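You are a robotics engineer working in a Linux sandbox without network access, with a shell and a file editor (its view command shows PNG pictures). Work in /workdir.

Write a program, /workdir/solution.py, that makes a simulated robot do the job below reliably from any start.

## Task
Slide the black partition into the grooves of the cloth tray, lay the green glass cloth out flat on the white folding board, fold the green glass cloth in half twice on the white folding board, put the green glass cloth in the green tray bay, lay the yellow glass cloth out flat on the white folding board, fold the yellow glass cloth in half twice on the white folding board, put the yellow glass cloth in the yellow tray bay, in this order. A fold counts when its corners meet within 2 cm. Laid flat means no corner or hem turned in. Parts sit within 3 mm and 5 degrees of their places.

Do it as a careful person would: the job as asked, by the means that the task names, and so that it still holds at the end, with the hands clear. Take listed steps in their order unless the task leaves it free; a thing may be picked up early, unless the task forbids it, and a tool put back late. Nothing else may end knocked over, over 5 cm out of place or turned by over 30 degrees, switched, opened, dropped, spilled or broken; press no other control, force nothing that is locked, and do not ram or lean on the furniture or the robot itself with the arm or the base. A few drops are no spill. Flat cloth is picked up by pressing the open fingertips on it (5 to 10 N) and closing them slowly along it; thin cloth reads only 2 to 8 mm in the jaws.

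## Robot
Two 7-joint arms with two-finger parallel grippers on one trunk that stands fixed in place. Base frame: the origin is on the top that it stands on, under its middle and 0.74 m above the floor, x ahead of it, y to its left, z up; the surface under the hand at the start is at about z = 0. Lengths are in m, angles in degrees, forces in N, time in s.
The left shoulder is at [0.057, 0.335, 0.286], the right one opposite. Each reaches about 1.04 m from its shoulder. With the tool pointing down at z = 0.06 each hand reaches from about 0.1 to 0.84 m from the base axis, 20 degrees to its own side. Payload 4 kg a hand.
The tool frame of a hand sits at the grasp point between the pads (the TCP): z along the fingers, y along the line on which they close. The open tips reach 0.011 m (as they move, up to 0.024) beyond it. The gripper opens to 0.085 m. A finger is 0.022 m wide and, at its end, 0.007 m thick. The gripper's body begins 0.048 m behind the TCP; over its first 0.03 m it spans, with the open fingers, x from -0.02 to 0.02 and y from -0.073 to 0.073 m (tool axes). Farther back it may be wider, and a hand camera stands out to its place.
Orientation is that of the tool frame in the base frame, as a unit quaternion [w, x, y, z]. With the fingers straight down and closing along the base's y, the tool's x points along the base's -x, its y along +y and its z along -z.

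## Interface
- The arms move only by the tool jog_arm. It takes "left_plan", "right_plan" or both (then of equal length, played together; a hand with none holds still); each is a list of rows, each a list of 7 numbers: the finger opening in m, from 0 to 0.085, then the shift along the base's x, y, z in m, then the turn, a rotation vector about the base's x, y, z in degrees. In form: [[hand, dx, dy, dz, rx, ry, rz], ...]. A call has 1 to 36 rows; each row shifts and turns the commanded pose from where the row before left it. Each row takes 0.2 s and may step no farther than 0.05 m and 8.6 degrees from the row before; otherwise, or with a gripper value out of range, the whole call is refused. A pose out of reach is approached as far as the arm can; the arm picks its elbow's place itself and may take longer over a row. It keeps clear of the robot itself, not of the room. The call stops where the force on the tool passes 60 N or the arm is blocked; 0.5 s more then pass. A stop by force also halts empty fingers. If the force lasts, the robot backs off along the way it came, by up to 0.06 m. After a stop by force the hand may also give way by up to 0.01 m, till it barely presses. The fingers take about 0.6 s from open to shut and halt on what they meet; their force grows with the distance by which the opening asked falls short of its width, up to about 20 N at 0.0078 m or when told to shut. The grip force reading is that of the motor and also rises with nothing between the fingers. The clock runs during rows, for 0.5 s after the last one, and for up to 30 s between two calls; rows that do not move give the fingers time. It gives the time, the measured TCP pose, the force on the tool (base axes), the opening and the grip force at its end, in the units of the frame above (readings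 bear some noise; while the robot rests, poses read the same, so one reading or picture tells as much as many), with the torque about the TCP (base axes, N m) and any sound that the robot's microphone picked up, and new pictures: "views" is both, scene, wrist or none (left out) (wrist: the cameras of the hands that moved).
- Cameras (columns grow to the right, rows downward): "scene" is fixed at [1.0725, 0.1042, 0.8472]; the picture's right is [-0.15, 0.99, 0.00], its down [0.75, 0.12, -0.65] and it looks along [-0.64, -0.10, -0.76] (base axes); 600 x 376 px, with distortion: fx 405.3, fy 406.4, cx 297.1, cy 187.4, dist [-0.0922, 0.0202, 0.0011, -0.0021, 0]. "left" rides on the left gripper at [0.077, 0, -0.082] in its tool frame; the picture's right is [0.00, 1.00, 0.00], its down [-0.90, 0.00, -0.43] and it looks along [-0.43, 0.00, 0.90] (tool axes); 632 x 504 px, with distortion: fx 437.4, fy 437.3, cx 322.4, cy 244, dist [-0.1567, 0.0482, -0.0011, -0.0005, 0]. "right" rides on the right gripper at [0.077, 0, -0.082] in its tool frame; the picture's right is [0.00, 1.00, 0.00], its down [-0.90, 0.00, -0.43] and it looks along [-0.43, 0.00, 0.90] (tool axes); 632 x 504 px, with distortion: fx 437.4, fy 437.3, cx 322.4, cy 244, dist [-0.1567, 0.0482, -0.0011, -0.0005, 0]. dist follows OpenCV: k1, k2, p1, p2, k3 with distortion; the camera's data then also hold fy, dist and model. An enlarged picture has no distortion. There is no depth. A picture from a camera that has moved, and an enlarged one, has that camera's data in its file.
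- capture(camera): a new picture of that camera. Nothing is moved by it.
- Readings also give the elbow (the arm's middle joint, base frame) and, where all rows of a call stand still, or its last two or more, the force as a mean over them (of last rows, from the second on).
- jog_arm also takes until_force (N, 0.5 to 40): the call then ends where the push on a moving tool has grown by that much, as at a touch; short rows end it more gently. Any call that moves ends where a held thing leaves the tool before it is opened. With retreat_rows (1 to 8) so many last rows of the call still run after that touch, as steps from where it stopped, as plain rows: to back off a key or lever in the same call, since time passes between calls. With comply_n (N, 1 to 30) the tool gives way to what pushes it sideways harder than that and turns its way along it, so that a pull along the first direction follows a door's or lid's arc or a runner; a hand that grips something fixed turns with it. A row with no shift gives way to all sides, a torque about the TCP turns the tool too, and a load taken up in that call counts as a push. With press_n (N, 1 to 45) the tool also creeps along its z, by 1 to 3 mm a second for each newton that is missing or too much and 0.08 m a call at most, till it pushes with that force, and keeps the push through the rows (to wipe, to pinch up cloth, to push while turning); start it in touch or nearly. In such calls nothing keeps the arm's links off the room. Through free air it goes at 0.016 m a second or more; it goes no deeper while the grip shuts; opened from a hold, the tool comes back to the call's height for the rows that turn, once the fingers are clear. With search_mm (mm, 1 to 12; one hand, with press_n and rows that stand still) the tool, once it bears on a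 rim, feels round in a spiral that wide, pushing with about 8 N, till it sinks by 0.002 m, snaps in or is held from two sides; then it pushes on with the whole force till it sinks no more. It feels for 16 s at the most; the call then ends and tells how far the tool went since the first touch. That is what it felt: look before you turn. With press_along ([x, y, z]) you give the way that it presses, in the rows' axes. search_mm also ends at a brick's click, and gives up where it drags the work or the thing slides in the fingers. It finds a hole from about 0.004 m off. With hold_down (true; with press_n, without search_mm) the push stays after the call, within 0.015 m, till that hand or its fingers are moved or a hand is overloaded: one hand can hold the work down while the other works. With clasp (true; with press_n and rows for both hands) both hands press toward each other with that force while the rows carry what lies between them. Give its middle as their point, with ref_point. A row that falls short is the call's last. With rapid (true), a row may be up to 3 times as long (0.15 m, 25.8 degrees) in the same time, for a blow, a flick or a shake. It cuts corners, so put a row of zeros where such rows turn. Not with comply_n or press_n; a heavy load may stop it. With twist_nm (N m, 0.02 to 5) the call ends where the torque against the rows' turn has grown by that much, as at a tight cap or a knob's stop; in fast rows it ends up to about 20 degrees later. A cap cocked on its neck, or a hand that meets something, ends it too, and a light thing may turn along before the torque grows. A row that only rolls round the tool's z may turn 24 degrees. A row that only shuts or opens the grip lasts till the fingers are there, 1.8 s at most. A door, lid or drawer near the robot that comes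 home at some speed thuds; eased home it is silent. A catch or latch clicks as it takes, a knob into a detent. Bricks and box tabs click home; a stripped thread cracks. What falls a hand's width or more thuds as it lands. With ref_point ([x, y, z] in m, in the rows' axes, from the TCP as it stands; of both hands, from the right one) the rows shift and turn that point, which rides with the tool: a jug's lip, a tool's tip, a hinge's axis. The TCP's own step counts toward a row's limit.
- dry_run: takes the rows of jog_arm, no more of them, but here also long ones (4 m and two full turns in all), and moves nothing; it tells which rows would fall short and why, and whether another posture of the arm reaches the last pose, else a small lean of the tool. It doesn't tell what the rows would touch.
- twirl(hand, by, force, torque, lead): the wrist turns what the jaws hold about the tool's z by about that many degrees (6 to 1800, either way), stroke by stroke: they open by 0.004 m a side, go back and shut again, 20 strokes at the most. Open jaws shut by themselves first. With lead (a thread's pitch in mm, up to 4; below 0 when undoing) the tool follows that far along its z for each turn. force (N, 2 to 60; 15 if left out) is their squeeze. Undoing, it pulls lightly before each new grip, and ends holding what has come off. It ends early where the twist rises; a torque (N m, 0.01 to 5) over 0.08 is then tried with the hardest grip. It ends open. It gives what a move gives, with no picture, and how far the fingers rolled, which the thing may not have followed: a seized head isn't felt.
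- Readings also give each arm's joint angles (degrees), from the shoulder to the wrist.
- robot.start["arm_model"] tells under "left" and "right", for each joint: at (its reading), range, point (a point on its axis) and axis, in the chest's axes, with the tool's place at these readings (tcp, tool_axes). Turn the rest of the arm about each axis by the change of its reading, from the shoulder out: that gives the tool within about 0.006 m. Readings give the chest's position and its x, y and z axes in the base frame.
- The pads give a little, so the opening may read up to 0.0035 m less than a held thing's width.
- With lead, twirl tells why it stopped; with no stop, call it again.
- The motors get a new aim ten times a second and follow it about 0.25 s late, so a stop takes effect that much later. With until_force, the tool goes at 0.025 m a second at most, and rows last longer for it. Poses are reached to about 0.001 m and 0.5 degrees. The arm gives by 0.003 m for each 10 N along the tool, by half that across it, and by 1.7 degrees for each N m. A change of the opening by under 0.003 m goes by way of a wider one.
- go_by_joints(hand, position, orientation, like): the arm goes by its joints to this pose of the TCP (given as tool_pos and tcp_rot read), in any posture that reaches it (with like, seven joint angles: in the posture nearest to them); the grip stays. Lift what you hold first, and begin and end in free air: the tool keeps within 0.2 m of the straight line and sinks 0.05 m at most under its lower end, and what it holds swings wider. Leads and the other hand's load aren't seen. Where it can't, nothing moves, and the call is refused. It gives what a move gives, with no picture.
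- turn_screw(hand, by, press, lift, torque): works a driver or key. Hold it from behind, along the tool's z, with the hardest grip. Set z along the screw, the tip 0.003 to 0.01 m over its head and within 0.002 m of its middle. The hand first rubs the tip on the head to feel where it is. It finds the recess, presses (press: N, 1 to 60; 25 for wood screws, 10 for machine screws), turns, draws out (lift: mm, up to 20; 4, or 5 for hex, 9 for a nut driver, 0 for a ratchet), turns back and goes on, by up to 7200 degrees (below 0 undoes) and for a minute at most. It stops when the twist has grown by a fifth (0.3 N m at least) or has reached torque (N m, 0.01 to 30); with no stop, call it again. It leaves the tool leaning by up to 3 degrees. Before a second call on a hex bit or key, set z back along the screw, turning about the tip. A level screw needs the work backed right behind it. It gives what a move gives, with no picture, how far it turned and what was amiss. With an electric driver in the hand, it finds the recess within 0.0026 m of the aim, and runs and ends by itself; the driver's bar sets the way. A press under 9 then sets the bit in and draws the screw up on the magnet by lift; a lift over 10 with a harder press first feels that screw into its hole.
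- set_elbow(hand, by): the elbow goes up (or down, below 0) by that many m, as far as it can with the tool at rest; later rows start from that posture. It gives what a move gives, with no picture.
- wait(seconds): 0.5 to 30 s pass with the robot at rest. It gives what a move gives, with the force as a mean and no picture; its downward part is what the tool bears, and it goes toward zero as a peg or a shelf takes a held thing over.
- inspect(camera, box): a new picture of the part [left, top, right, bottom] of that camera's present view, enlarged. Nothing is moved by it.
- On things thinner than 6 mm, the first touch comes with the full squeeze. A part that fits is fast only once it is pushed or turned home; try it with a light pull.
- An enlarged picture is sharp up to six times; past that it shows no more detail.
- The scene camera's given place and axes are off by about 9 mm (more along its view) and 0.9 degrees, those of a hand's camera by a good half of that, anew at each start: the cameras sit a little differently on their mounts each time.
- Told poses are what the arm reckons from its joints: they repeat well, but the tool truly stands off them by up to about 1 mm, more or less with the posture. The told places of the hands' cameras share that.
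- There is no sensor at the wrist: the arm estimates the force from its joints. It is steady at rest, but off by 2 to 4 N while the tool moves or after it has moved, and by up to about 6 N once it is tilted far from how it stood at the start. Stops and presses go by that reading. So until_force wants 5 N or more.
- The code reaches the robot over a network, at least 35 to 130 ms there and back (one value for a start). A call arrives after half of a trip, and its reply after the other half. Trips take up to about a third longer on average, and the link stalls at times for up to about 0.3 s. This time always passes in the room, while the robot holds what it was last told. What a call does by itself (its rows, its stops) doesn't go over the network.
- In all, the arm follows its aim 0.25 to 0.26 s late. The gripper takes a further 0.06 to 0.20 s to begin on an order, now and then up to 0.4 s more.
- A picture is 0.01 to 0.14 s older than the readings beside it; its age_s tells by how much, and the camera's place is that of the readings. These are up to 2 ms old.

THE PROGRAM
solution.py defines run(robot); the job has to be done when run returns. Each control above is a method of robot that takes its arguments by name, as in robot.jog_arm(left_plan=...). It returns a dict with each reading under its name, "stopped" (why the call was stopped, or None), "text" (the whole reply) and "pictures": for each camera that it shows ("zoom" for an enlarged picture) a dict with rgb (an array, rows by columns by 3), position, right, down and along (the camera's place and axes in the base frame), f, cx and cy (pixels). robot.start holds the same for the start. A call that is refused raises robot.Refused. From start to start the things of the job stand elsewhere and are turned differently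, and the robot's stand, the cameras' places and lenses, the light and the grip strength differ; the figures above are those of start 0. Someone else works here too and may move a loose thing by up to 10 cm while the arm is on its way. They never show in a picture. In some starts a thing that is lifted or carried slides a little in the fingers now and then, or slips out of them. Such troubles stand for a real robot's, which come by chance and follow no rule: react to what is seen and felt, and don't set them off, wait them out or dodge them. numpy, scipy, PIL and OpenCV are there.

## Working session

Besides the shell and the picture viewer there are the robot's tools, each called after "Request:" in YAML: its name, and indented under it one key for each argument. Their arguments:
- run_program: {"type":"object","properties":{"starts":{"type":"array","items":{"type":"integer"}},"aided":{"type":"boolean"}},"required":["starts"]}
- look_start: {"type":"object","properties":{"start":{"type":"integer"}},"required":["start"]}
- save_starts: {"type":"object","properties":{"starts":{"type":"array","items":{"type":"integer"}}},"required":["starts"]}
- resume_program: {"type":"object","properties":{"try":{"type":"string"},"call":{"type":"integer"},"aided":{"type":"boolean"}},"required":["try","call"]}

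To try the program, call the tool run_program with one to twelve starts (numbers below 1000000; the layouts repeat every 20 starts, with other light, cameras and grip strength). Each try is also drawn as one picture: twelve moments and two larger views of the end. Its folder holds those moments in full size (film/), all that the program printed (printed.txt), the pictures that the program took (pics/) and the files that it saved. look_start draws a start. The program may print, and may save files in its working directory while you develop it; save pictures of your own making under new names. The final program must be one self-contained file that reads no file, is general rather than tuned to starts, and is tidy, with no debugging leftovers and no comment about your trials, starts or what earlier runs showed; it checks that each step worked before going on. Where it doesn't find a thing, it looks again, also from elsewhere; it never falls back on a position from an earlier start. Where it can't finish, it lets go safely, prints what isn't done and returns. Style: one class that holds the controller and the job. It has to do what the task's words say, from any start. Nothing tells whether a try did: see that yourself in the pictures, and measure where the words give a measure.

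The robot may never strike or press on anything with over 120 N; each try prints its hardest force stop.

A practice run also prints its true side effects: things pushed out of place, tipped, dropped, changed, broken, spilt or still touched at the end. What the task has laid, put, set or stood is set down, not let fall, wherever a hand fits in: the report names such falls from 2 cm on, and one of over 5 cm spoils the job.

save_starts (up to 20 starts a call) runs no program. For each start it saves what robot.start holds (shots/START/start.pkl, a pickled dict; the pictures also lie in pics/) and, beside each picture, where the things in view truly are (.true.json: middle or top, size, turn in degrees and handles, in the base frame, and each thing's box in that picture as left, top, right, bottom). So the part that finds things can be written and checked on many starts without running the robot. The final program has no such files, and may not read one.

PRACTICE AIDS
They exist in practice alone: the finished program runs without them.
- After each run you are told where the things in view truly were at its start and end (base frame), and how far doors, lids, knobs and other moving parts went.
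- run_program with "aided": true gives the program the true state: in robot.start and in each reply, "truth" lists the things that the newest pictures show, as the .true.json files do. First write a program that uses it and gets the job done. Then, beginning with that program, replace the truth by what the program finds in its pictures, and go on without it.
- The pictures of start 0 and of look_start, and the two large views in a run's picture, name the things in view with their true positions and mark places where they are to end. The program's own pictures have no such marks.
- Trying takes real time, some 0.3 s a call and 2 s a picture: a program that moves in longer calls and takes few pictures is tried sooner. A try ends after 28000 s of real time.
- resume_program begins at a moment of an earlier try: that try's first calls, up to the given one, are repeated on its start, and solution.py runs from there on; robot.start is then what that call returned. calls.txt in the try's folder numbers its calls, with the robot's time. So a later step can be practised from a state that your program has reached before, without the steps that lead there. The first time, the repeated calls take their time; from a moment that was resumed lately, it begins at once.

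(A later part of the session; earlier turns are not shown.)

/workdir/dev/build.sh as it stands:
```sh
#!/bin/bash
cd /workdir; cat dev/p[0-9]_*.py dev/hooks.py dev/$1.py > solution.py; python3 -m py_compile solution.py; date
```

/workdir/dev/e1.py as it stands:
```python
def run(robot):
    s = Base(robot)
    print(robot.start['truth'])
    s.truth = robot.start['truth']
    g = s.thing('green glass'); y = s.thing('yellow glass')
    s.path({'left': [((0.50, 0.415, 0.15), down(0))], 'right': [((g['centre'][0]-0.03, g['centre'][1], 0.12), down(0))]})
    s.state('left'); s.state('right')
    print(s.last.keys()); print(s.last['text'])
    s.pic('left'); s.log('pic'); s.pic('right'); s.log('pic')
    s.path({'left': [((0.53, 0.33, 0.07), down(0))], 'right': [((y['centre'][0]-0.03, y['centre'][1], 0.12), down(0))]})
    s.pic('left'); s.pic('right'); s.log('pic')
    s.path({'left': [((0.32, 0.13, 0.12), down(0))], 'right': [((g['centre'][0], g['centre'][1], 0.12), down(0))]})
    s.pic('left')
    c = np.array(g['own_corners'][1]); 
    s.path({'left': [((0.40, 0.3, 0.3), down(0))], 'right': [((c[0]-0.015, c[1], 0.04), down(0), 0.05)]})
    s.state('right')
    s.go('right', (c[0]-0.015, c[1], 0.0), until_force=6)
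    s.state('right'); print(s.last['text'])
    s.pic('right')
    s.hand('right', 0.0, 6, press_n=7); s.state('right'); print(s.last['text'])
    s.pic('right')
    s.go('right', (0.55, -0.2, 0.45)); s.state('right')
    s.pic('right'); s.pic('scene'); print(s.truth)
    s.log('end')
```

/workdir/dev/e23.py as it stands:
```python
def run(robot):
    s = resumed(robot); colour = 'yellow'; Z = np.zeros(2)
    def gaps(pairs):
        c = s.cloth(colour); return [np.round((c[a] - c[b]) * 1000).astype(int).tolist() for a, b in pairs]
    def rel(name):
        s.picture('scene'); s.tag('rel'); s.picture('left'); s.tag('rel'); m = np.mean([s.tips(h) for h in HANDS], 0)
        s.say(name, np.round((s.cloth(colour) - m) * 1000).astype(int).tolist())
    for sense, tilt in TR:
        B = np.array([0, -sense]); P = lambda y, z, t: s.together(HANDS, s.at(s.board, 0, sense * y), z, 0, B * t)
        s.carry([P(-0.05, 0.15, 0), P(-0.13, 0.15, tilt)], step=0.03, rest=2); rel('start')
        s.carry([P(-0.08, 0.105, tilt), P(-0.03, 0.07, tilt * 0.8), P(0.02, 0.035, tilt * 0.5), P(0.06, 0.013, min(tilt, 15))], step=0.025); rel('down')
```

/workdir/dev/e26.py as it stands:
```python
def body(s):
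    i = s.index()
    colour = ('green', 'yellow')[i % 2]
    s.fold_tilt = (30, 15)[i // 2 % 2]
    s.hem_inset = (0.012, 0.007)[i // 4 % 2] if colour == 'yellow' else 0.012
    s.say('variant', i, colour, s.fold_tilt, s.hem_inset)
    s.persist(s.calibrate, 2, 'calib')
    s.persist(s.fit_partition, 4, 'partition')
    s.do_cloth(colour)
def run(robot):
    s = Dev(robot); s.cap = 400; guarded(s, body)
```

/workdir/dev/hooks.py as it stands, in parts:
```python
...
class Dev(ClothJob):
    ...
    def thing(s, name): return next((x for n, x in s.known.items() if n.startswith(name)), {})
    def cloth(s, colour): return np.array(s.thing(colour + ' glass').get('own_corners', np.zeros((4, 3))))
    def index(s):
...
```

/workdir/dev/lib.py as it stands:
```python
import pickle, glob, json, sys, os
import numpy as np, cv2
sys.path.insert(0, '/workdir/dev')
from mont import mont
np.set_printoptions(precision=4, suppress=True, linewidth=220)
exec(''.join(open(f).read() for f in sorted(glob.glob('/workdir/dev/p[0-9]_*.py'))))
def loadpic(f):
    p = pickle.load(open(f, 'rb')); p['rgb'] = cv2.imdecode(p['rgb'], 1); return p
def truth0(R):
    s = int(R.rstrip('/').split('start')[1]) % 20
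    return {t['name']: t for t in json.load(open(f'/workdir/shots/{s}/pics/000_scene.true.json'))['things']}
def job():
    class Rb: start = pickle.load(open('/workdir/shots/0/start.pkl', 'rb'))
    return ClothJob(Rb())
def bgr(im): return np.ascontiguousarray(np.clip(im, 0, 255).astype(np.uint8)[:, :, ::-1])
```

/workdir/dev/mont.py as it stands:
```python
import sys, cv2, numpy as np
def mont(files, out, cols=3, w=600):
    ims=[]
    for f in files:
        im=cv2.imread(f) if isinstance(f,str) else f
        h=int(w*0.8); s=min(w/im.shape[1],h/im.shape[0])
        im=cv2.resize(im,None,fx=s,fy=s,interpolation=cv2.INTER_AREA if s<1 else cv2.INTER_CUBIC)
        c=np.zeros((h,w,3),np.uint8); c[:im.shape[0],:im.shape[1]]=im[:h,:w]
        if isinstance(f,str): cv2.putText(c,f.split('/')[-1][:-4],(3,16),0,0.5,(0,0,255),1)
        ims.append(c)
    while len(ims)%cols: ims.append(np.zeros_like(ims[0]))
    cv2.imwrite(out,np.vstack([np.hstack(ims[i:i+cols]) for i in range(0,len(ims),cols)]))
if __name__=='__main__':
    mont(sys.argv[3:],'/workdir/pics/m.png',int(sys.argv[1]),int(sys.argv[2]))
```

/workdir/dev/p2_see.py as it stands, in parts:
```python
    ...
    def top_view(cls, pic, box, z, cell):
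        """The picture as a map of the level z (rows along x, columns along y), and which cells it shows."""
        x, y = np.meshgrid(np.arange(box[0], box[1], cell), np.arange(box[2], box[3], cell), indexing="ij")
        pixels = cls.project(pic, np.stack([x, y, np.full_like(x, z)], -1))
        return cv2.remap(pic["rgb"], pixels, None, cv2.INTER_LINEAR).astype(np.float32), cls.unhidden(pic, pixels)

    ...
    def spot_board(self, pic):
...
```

View /workdir/pics/m.png

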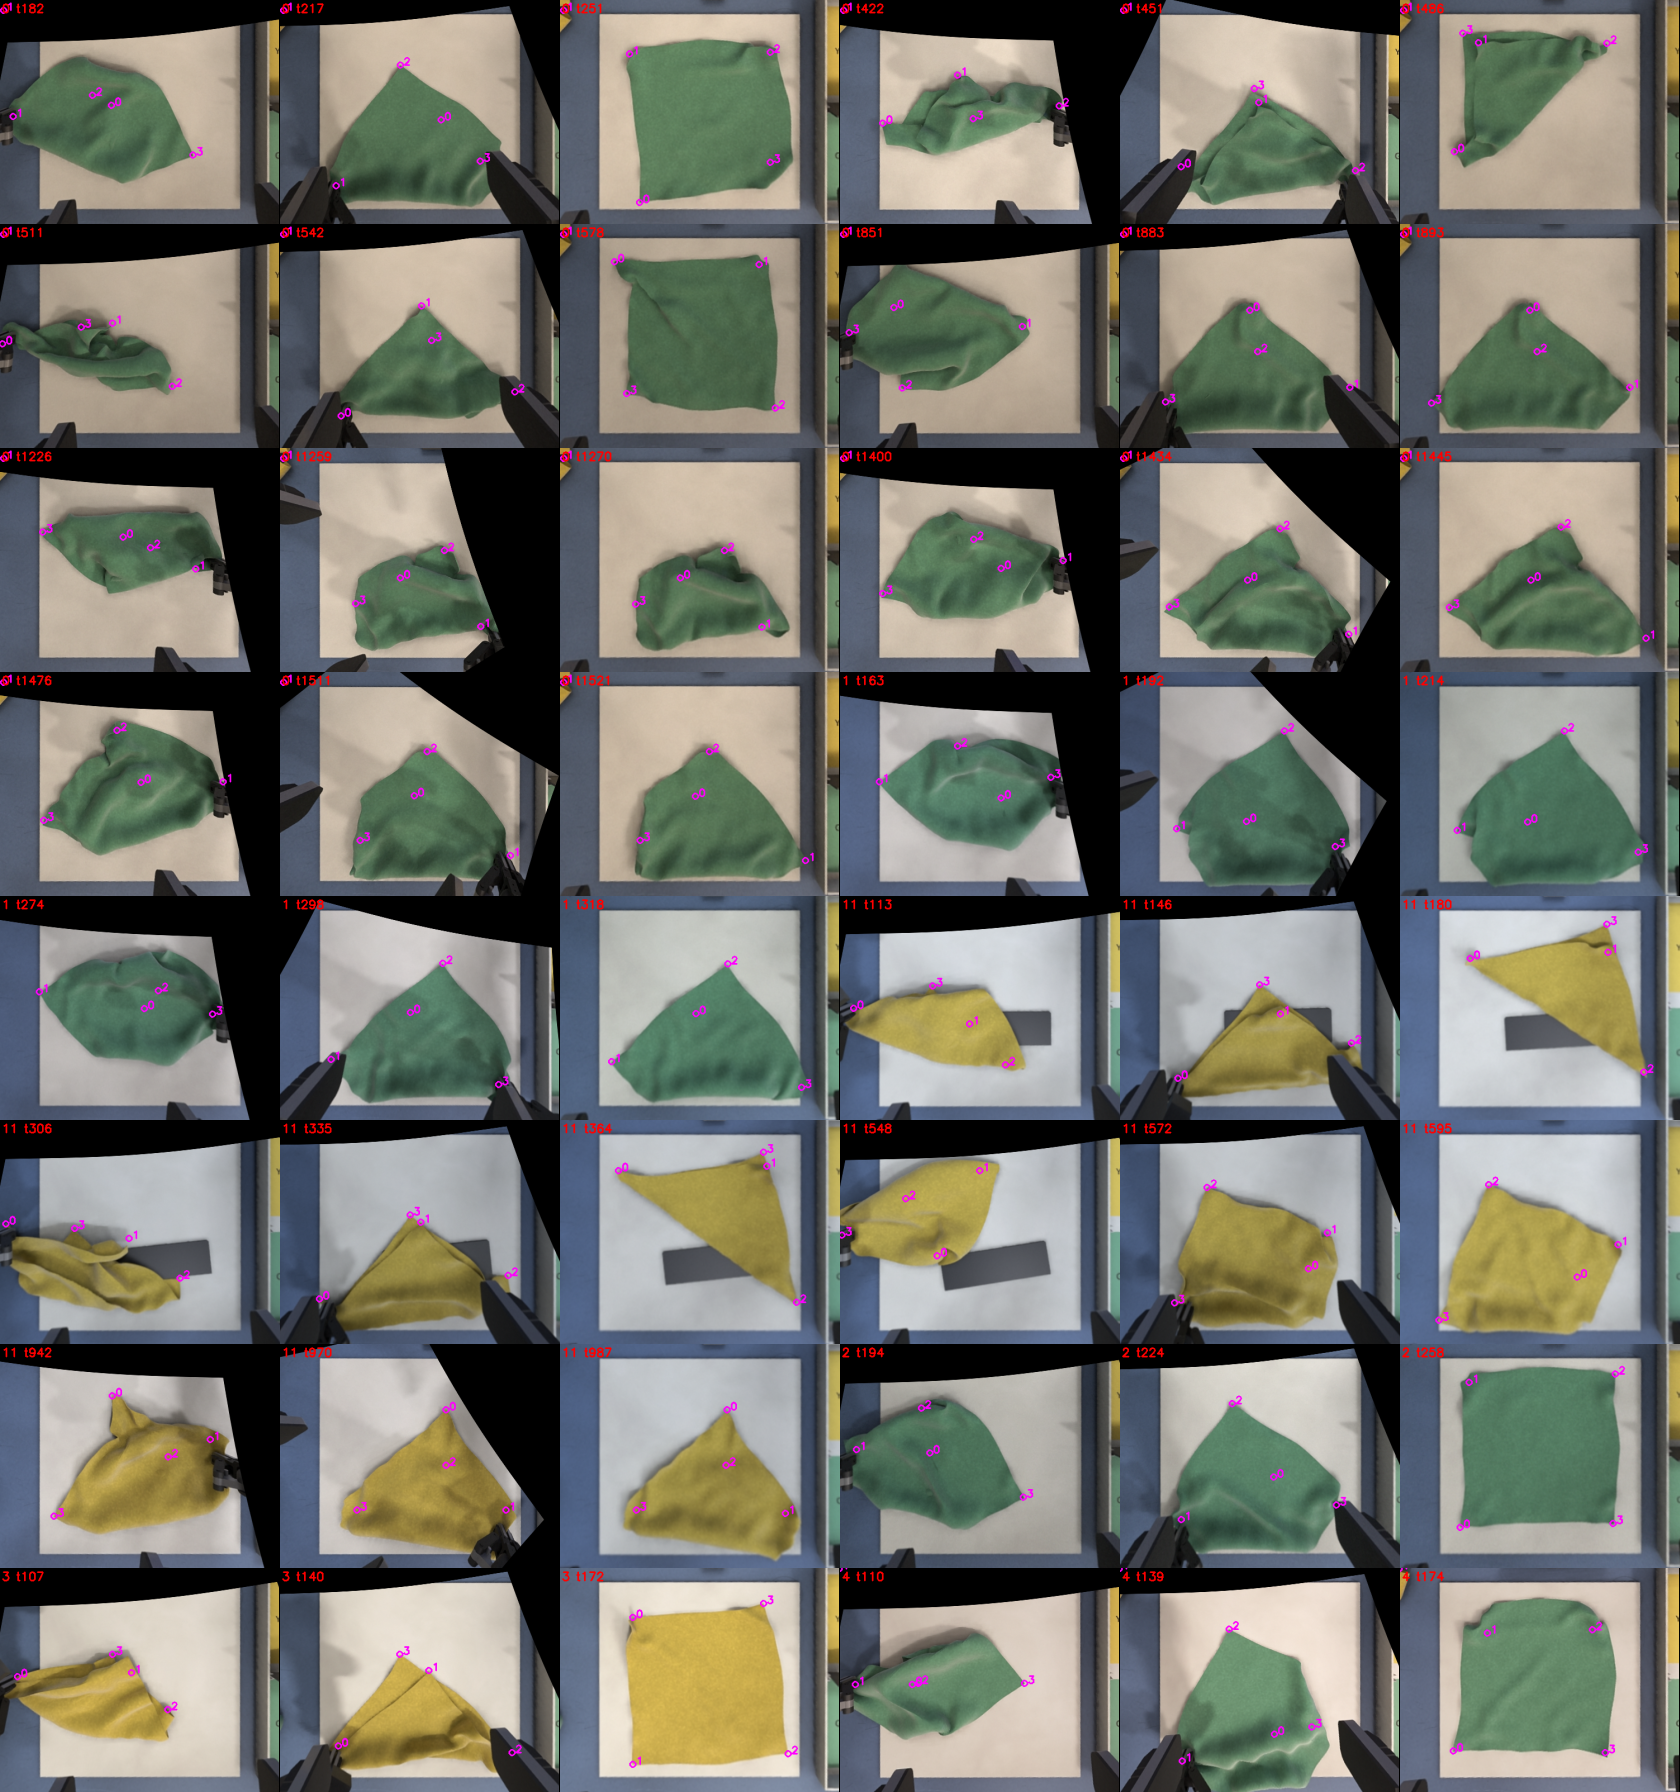

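```bash
cd /workdir/dev; cat > t.py <<'E'
from lib import *
J = job(); ims = []
for n in (46, 52, 58, 64, 66):
    p = loadpic('/workdir/runs/035_start107/p%03d.pkl' % n)
    t = [t for t in p['truth'] if 'green glass' in t['name']][0]; c = np.array(t['own_corners']); print(n, np.round((c - [*c.mean(0)[:2], 0]) * 1000).astype(int).tolist())
    if n > 46:
        m = t['centre']; box = (m[0] - 0.11, m[0] + 0.11, m[1] - 0.16, m[1] + 0.16)
        im = bgr(J.top_view(p, box, 0.008, 0.0004)[0]); px = lambda q: (int((q[1] - box[2]) / 0.0004), int((q[0] - box[0]) / 0.0004))
        for k, q in enumerate(c): cv2.circle(im, px(q), 3, (255, 0, 255), 1); cv2.putText(im, str(k), (px(q)[0] + 6, px(q)[1]), 0, 0.6, (255, 0, 255), 1)
        ims.append(im)
mont(ims, '/workdir/pics/m.png', 2, 760)
E
python3 t.py; grep -v "pic " ../runs/035_start104/log.txt | sed -n '/t=93/,/t=104/p' | sed "s/'j', \[[^]]*\], 'el', \[[^]]*\]//g" | cut -c1-220; grep "fit " ../runs/035_start102/log.txt | head -4
```

```text
46 [[138, 143, 7], [142, -130, 6], [-138, -143, 7], [-143, 130, 10]]
52 [[1, 142, 10], [0, -136, 8], [3, -140, 6], [-3, 134, 6]]
58 [[-2, -5, 6], [-7, 4, 10], [9, -4, 9], [1, 7, 9]]
64 [[-6, 2, 6], [3, 6, 11], [-4, -8, 9], [7, -1, 10]]
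66 [[10, 8, 5], [-11, 5, 12], [-7, -10, 7], [8, -2, 10]]
[185 t=93.4]   jog 4 {'rapid': True} ('l', [0.511, 0.142, 0.178, 180.115, 0.115, 0.0], 'F', [1.6, 0.9, -0.1], 'o', 0.0847, )
[187 t=93.4] fit [0.5087 0.1753 0.1118 0.03   0.     0.    ] 0.18
[187 t=93.4] fit [ 0.5032  0.1743  0.2787  0.006  88.9039 -0.225 ] 1.0
[187 t=93.4] SAY plate [0.5032 0.1743 0.2787] tilt 1 1.0 [0.504, 0.175, 0.007]
[192 t=98.1]   jog 13 {'rapid': True} ('l', [0.361, 0.42, 0.26, 90.324, 0.081, -0.081], 'F', [0.9, -1.1, 0.5], 'o', 0.0847, ) ('r', [0.502, 0.233, 0.055, -90.081, 2.434, 3.565], 'F', [-0.4, 0.0, 0.6], 'o', 0.0739, )
[195 t=100.6] NOTE ["stopped in row 10 (right hand): the force on the tool changed by as much as was asked; the commanded pose now lies on the row's line, as far along as the tool got"]
[195 t=100.6]   jog 10 {'until_force': 6} ('r', [0.503, 0.232, 0.023, -90.081, 2.191, 3.484], 'F', [-0.5, -0.1, 1.3], 'o', 0.0745, )
[196 t=101.4]   jog 1 {} ('r', [0.503, 0.233, 0.026, -90.081, 2.353, 3.646], 'F', [0.6, -1.1, 0.2], 'o', 0.0745, )
[198 t=103.1]   jog 3 {} ('r', [0.503, 0.235, 0.032, -89.919, 2.51, 3.649], 'F', [0.0, 0.6, 7.0], 'o', 0.0, )
[198 t=103.1] SAY partition False [0.528, 0.176, 0.007]
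[200 t=104.9]   jog 2 {} ('r', [0.503, 0.235, 0.033, -90.0, 2.349, 3.645], 'F', [-1.4, -0.3, 2.3], 'o', 0.0249, )
[104 t=35.1] fit [-0.0005  0.0017  0.0065  0.007   0.0089  0.01   -0.0001 -0.0014 -0.0119  0.0036  0.0028  0.004   0.4961  0.0781  0.0491  0.5194  0.415  -0.0703  0.346   0.3965  0.1598  0.1698] 0.54
[126 t=52.3] fit [-0.0062  0.0311 -0.0088  0.0254 -0.0024  0.0021] 0.27
[202 t=87.1] fit [ 0.0002  0.0015  0.0065  0.0063  0.0078  0.008  -0.0019 -0.0008 -0.0016  0.0051 -0.0029  0.0039  0.4959  0.1047  0.0682  0.5193  0.4149 -0.0043  0.346   0.3593  0.1598  0.1698] 0.71
[217 t=99.8] fit [-0.0168  0.0158 -0.0005  0.026  -0.0096  0.0042] 0.35
```

View /workdir/pics/m.png

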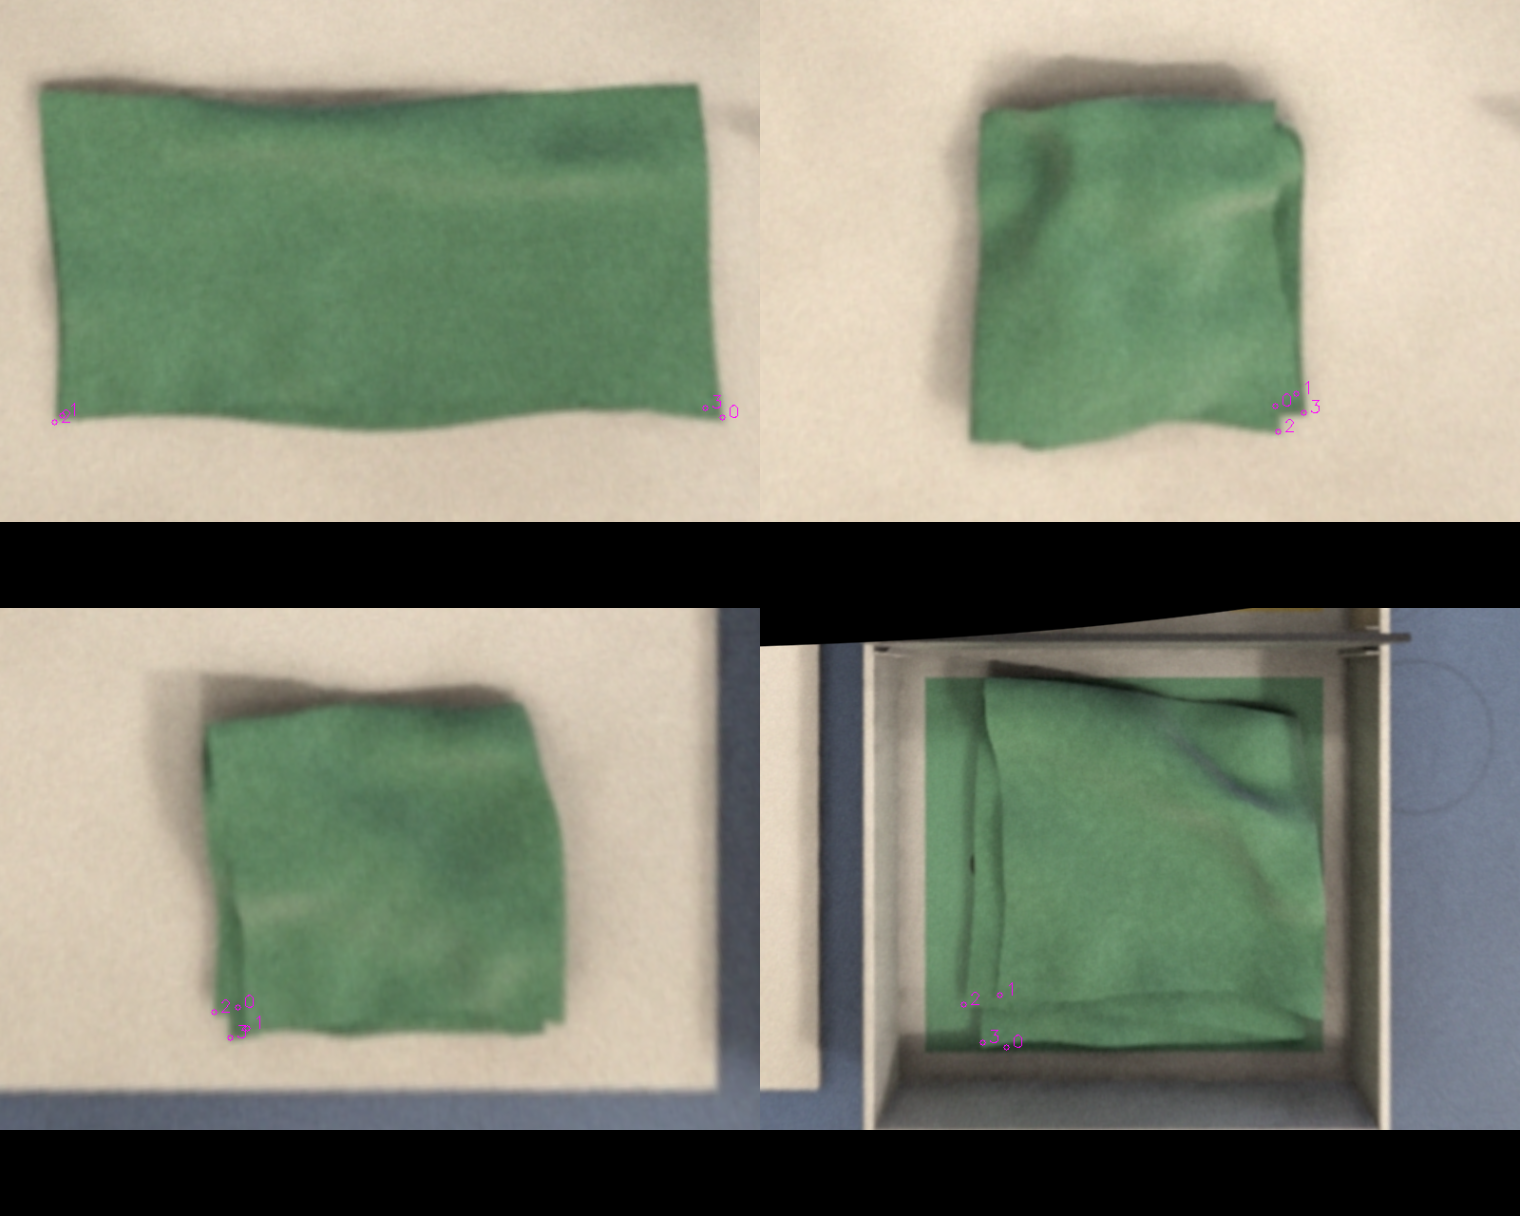

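```bash
cd /workdir/dev; cat > t.py <<'E'
from lib import *
J = job(); ims = []
for n in (1, 2, 3, 4, 5, 7, 8, 10):
    p = loadpic('/workdir/runs/035_start102/p%03d.pkl' % n); print(n, p['camera'], J.spot_board(p)); ims.append(bgr(p['rgb']))
mont(ims, '/workdir/pics/m.png', 4, 400)
E
python3 t.py; grep -l "bay\|BAY" e*.py | tr '\n' ' '; grep -h "^def \|^    \"\"\"" e19.py e20.py e21.py e22.py e23.py e24.py | cut -c1-150
```

```text
1 scene [ 0.504  0.074 -0.   ]
2 scene [ 0.504  0.074 -0.   ]
3 right None
4 right [ 0.538  0.106 -0.   ]
5 right None
7 right None
8 left None
10 left None
e12.py e24.py def run(robot):
def run(robot):
def run(robot):
def run(robot):
def run(robot):
def run(robot):
```

View /workdir/pics/m.png

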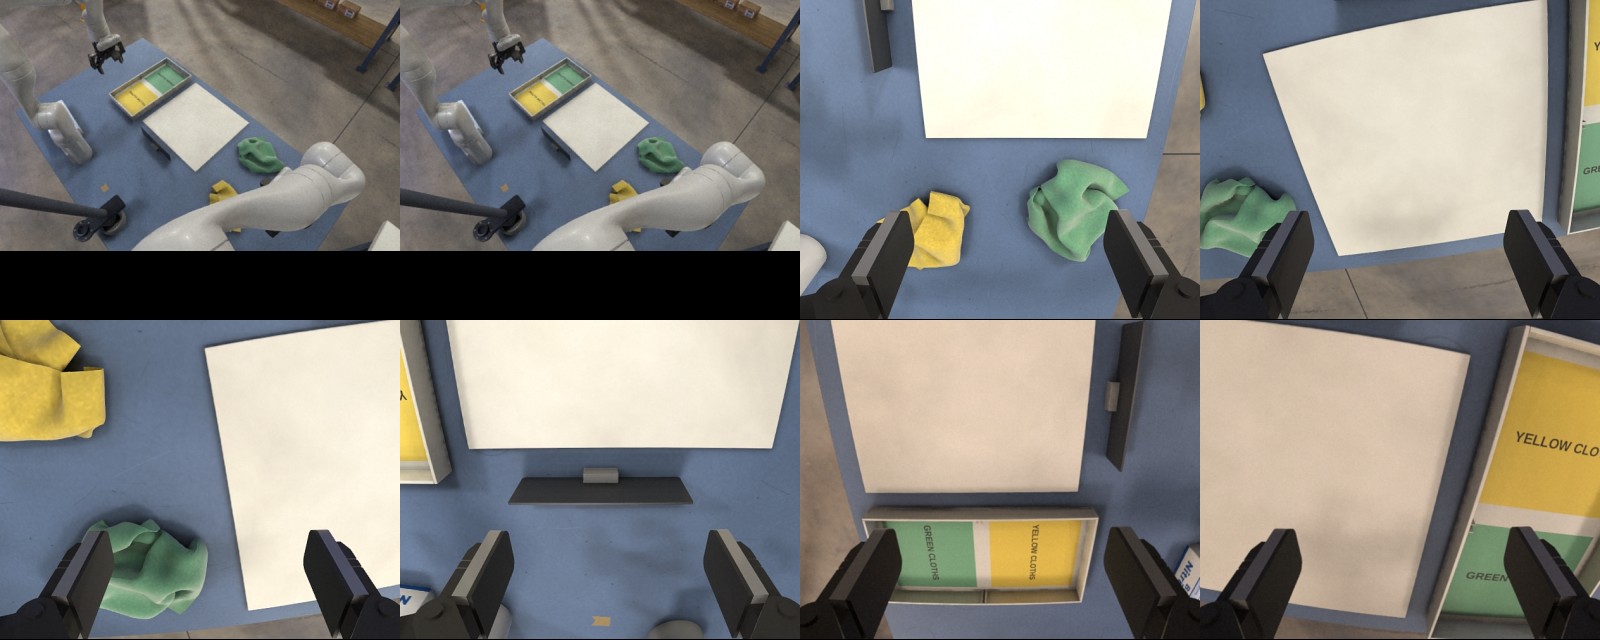

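```bash
cd /workdir/dev; wc -l p*.py hooks.py e26.py build.sh; cat p0_head.py p1_motion.py
```

```text
  108 p0_head.py
  129 p1_motion.py
  273 p2_see.py
  194 p3_part.py
  134 p4_clothsee.py
  124 p5_clothmove.py
  171 p6_flat.py
   62 p7_fold.py
   53 p8_job.py
   18 pick.py
   30 pinches.py
   92 hooks.py
   11 e26.py
    2 build.sh
 1401 total
"""Fits the partition into the cloth tray, then lays out, folds and stores two glass cloths."""
import contextlib
import itertools
from types import SimpleNamespace

import cv2
import numpy as np
from scipy.ndimage import gaussian_filter1d, minimum_filter1d
from scipy.optimize import least_squares
from scipy.spatial.transform import Rotation

HANDS = ("left", "right")
SIDE = {"left": 1, "right": -1}
OTHER = {"left": "right", "right": "left"}
UP = np.array([0.0, 0.0, 1.0])
FINGERS_DOWN = Rotation.from_quat([0, 1, 0, 0])

OPEN = 0.085                                  # widest opening of the jaws
CAMERA = np.array([0.077, 0.0, -0.082])       # a hand's camera in its tool frame
WRIST = 0.3095                                # from the wrist's centre to the TCP
REACH = (0.275, 0.705)                        # nearest and farthest that the wrist is sent from its shoulder
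YAW_RANGE = (-5.0, 275.0)                     # turns that suit the left wrist; mirrored for the right
REST_JOINTS = np.array([-45, 15, -45, 112, 12, 60, 80])
GIVE = 0.0003                                 # m for each N along the tool

BOARD = (0.346, 0.356, 0.005)                 # size along its x and y, height of its top
TRAY = (0.38, 0.2, 0.036)
TRAY_FLOOR, TRAY_WALL = 0.004, 0.004
BAY_OFFSET = 0.094                            # from the grooves to the middle of a bay
LABEL = (0.16, 0.17)                          # the coloured floor of a bay
PARTITION = (0.003, 0.19, 0.06)
STAND = (0.03, 0.04)
CLOTH = 0.274                                 # side of a cloth
BITE = 0.052                                  # opening from which cloth is pinched up
TABLE = (0.05, 0.85, -0.6, 0.75)              # where things are looked for: x from, to, y from, to


class ClothJob:
    """The two-arm controller, its picture processing and the job."""

    def __init__(self, robot):
        self.robot = robot
        self.now = robot.start
        self.grip = {h: float(np.clip(self.now[h + "_opening"], 0, OPEN)) for h in HANDS}
        self.pressed = {h: 0.0 for h in HANDS}
        self.load = {h: None for h in HANDS}
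        self.mount = {camera: np.zeros(6) for camera in (*HANDS, "scene")}
        self.shoulder = {h: np.add(self.now["chest position"], robot.start["arm_model"][h]["point"][1]) for h in HANDS}
        self.board = self.tray = self.stand = self.edge = None

    # ---------------------------------------------------------------- geometry

    @staticmethod
    def unit(v):
        return np.asarray(v, float) / max(np.linalg.norm(v), 1e-9)

    @staticmethod
    def way(degrees):
        """Level unit vector with this heading."""
        return np.array([np.cos(np.radians(degrees)), np.sin(np.radians(degrees))])

    @staticmethod
    def heading(v):
        return float(np.degrees(np.arctan2(v[1], v[0])))

    @staticmethod
    def wrap(degrees, period=360.0):
        return (degrees + period / 2) % period - period / 2

    @classmethod
    def at(cls, frame, x, y, z=None):
        """Base position of a point given in a level frame (x, y, heading)."""
        xy = np.array(frame[:2]) + x * cls.way(frame[2]) + y * cls.way(frame[2] + 90)
        return xy if z is None else np.append(xy, z)

    @classmethod
    def rectangle(cls, frame, size, z=None):
        """The corners, counterclockwise, of a level rectangle round a frame."""
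        return np.array([cls.at(frame, sx * size[0] / 2, sy * size[1] / 2, z) for sx, sy in ((1, -1), (1, 1), (-1, 1), (-1, -1))])

    @classmethod
    def within(cls, frame, points):
        """Level base positions expressed in a frame (x, y, heading)."""
        d = np.asarray(points)[..., :2] - frame[:2]
        return np.stack([d @ cls.way(frame[2]), d @ cls.way(frame[2] + 90)], -1)

    @staticmethod
    def pose(position, yaw, lean=(0.0, 0.0)):
        """A tool pose: position, turn about the vertical, and the degrees by which the fingers lean to x and y."""
        return np.array([*position, yaw, *lean], float)

    @staticmethod
    def attitude(pose):
        lean = Rotation.from_rotvec([pose[5], -pose[4], 0], degrees=True)
        return lean * Rotation.from_euler("z", pose[3], degrees=True) * FINGERS_DOWN

    @classmethod
    def as_pose(cls, position, attitude, rough_yaw):
        along = attitude.apply(UP)
        lean = cls.unit(along[:2]) * np.degrees(np.arctan2(np.hypot(*along[:2]), -along[2]))
        upright = Rotation.from_rotvec([lean[1], -lean[0], 0], degrees=True).inv() * attitude
        return cls.pose(position, rough_yaw + cls.wrap(cls.heading(upright.apply([-1, 0, 0])) - rough_yaw), lean)

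    @staticmethod
    def tip_length(opening):
        """How far the fingertips reach beyond the TCP."""
        return 0.0248 - 1.9 * opening ** 2

    # ---------------------------------------------------------------- moving

    def where(self, hand):
        """The measured pose, its yaw unwound by the readings of the wrist's two rolling joints."""
        (w, x, y, z), joints = self.now[hand + "_tcp_rot"], self.now[hand + "_joint angles"]
        rough = SIDE[hand] * (160 - joints[4] - joints[6])
        return self.as_pose(self.now[hand + "_tool_pos"], Rotation.from_quat([x, y, z, w]), rough)

    def force(self, hand):
        return np.array(self.now[hand + "_ft_force"], float)

    def holds(self, hand):
        return self.grip[hand] == 0 and self.now[hand + "_opening"] > 0.0014

    def is_at(self, hand, pose):
        now = self.where(hand)
        return np.linalg.norm(now[:3] - pose[:3]) < 0.008 and (self.attitude(now) * self.attitude(pose).inv()).magnitude() < 0.08

    def yaws(self, hand, yaw, period=180.0):
        """The yaws that this wrist can take and that equal this one but for whole periods."""
        options = self.wrap(yaw, period) + period * np.arange(-3, 4)
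        return [y for y in options if YAW_RANGE[0] <= SIDE[hand] * y <= YAW_RANGE[1]]

    def stretch(self, hand, pose):
        """Distance from the shoulder to the wrist at this pose."""
        return np.linalg.norm(pose[:3] - WRIST * self.attitude(pose).apply(UP) - self.shoulder[hand])

    def in_reach(self, hand, pose, way=None):
        """This pose, leaned (in line with the shoulder, or along a given line) as far as the reach demands."""
        outward = self.unit(pose[:2] - self.shoulder[hand][:2])
        way = outward if way is None else way * np.sign(way @ outward + 1e-9)
        pose = pose.copy()
        while self.stretch(hand, pose) > REACH[1] and np.hypot(*pose[4:]) < 50:
            pose[4:] += way
        while self.stretch(hand, pose) < REACH[0] and np.hypot(*pose[4:]) < 30:
            pose[4:] -= way
        return pose

    def tips(self, hand):
        """Where the fingertips are."""
        pose = self.where(hand)
        return pose[:3] + self.tip_length(self.grip[hand]) * self.attitude(pose).apply(UP)

    def by_tips(self, hand, tips, yaw, lean=(0.0, 0.0), way=None):
        """The pose, in reach, that brings the lowest edge of the fingertips to this place."""
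        length = self.tip_length(self.grip[hand])
        pose = self.in_reach(hand, self.pose(tips + length * UP, yaw, lean), way)
        across, _, along = self.attitude(pose).as_matrix().T
        pose[:3] = tips - length * along + 0.01 * abs(across[2]) * UP
        return pose

    def jog(self, plans, **options):
        """Plays rows of any number; tells whether all of them ran."""
        for first in range(0, len(next(iter(plans.values()))), 36):
            rows = {h + "_plan": np.array(plan[first:first + 36], float).tolist() for h, plan in plans.items()}
            self.now = self.robot.jog_arm(**rows, **options)
            if self.now["stopped"]:
                return False
        return True

    def move(self, routes, step=0.045, turn=8.0, rest=0, **options):
        """Takes one or both hands through their lists of poses, in step with each other; tells whether they got there."""
        last = {h: self.where(h) for h in routes}
        for h in routes:
            last[h][:3] += GIVE * self.pressed[h] * self.attitude(last[h]).apply(UP)
            self.pressed[h] = 0.0
        plans = {h: [] for h in routes}
        for goals in zip(*routes.values()):
            legs = {h: goal - last[h] for h, goal in zip(routes, goals)}
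            count = max(max(np.linalg.norm(d[:3]) / step, (abs(d[3]) + np.hypot(*d[4:])) / turn) for d in legs.values())
            count = max(1, int(np.ceil(count)))
            for h, leg in legs.items():
                for _ in range(count):
                    goal = last[h] + leg / count
                    roll = (self.attitude(goal) * self.attitude(last[h]).inv()).as_rotvec(degrees=True)
                    plans[h].append([self.grip[h], *leg[:3] / count, *roll])
                    last[h] = goal
        for h in routes:
            plans[h] += [[self.grip[h]] + [0] * 6] * rest
        return self.jog(plans, **options) and all(self.is_at(h, route[-1]) for h, route in routes.items())

    def travel(self, goals, height=0.16, rest=1):
        """Brings empty hands to these poses, clear of all that is on the table; an idle hand goes aside meanwhile."""
        idle = [h for h in HANDS if h not in goals and not self.load[h]]
        goals = {**{h: self.rest_pose(h) for h in idle if not self.is_at(h, self.rest_pose(h))}, **goals}
        routes = {}
        for h, goal in goals.items():
            rise, over = self.where(h), goal.copy()
            rise[2], over[2] = max(rise[2], height), max(over[2], height)
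            routes[h] = [self.in_reach(h, rise), self.in_reach(h, over), goal]
        for k in (2, 0):
            if all(np.allclose(r[k], r[1] if k else self.where(h), atol=1e-3) for h, r in routes.items()):
                routes = {h: r[:k] + r[k + 1:] for h, r in routes.items()}
        arrived = (not routes or self.move(routes, step=0.07, turn=15.0, rest=rest, rapid=True)
                   or self.move({h: [goal] for h, goal in goals.items()}, rest=rest))
        for h in idle:
            self.straighten(h)
        return arrived

    def park(self):
        self.travel({}, rest=0)

    def rest_pose(self, hand):
        return self.pose((0.36, SIDE[hand] * 0.42, 0.26), SIDE[hand] * 90)

    def straighten(self, hand):
        """Puts a resting arm right if its elbow has sunk or swung inward, or if its joints have wound up."""
        pose, elbow = self.rest_pose(hand), self.now[hand + "_elbow"]
        if SIDE[hand] * elbow[1] < 0.27 or elbow[2] < 0.65:
            self.now = self.robot.set_elbow(hand=hand, by=0.2)
        if self.is_at(hand, pose) and np.all(np.abs(self.now[hand + "_joint angles"] - REST_JOINTS) < (75, 60, 75, 60, 75, 55, 90)):
            return
        x, y, z, w = self.attitude(pose).as_quat()
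        with contextlib.suppress(self.robot.Refused):
            self.now = self.robot.go_by_joints(hand=hand, position=pose[:3].tolist(), orientation=[w, x, y, z], like=REST_JOINTS.tolist())

    def set_grip(self, hands, opening, rows=2):
        for h in hands:
            self.grip[h] = opening
        self.jog({h: [[opening] + [0] * 6] * rows for h in hands})

    def lift(self, hands, by, step=0.025, **options):
        return self.move({h: [self.where(h) + [0, 0, by, 0, 0, 0]] for h in hands}, step=step, **options)

    def let_go(self, hands, opening):
        self.set_grip(hands, opening)
        self.load.update({h: None for h in hands})
        self.lift(hands, 0.07)
```

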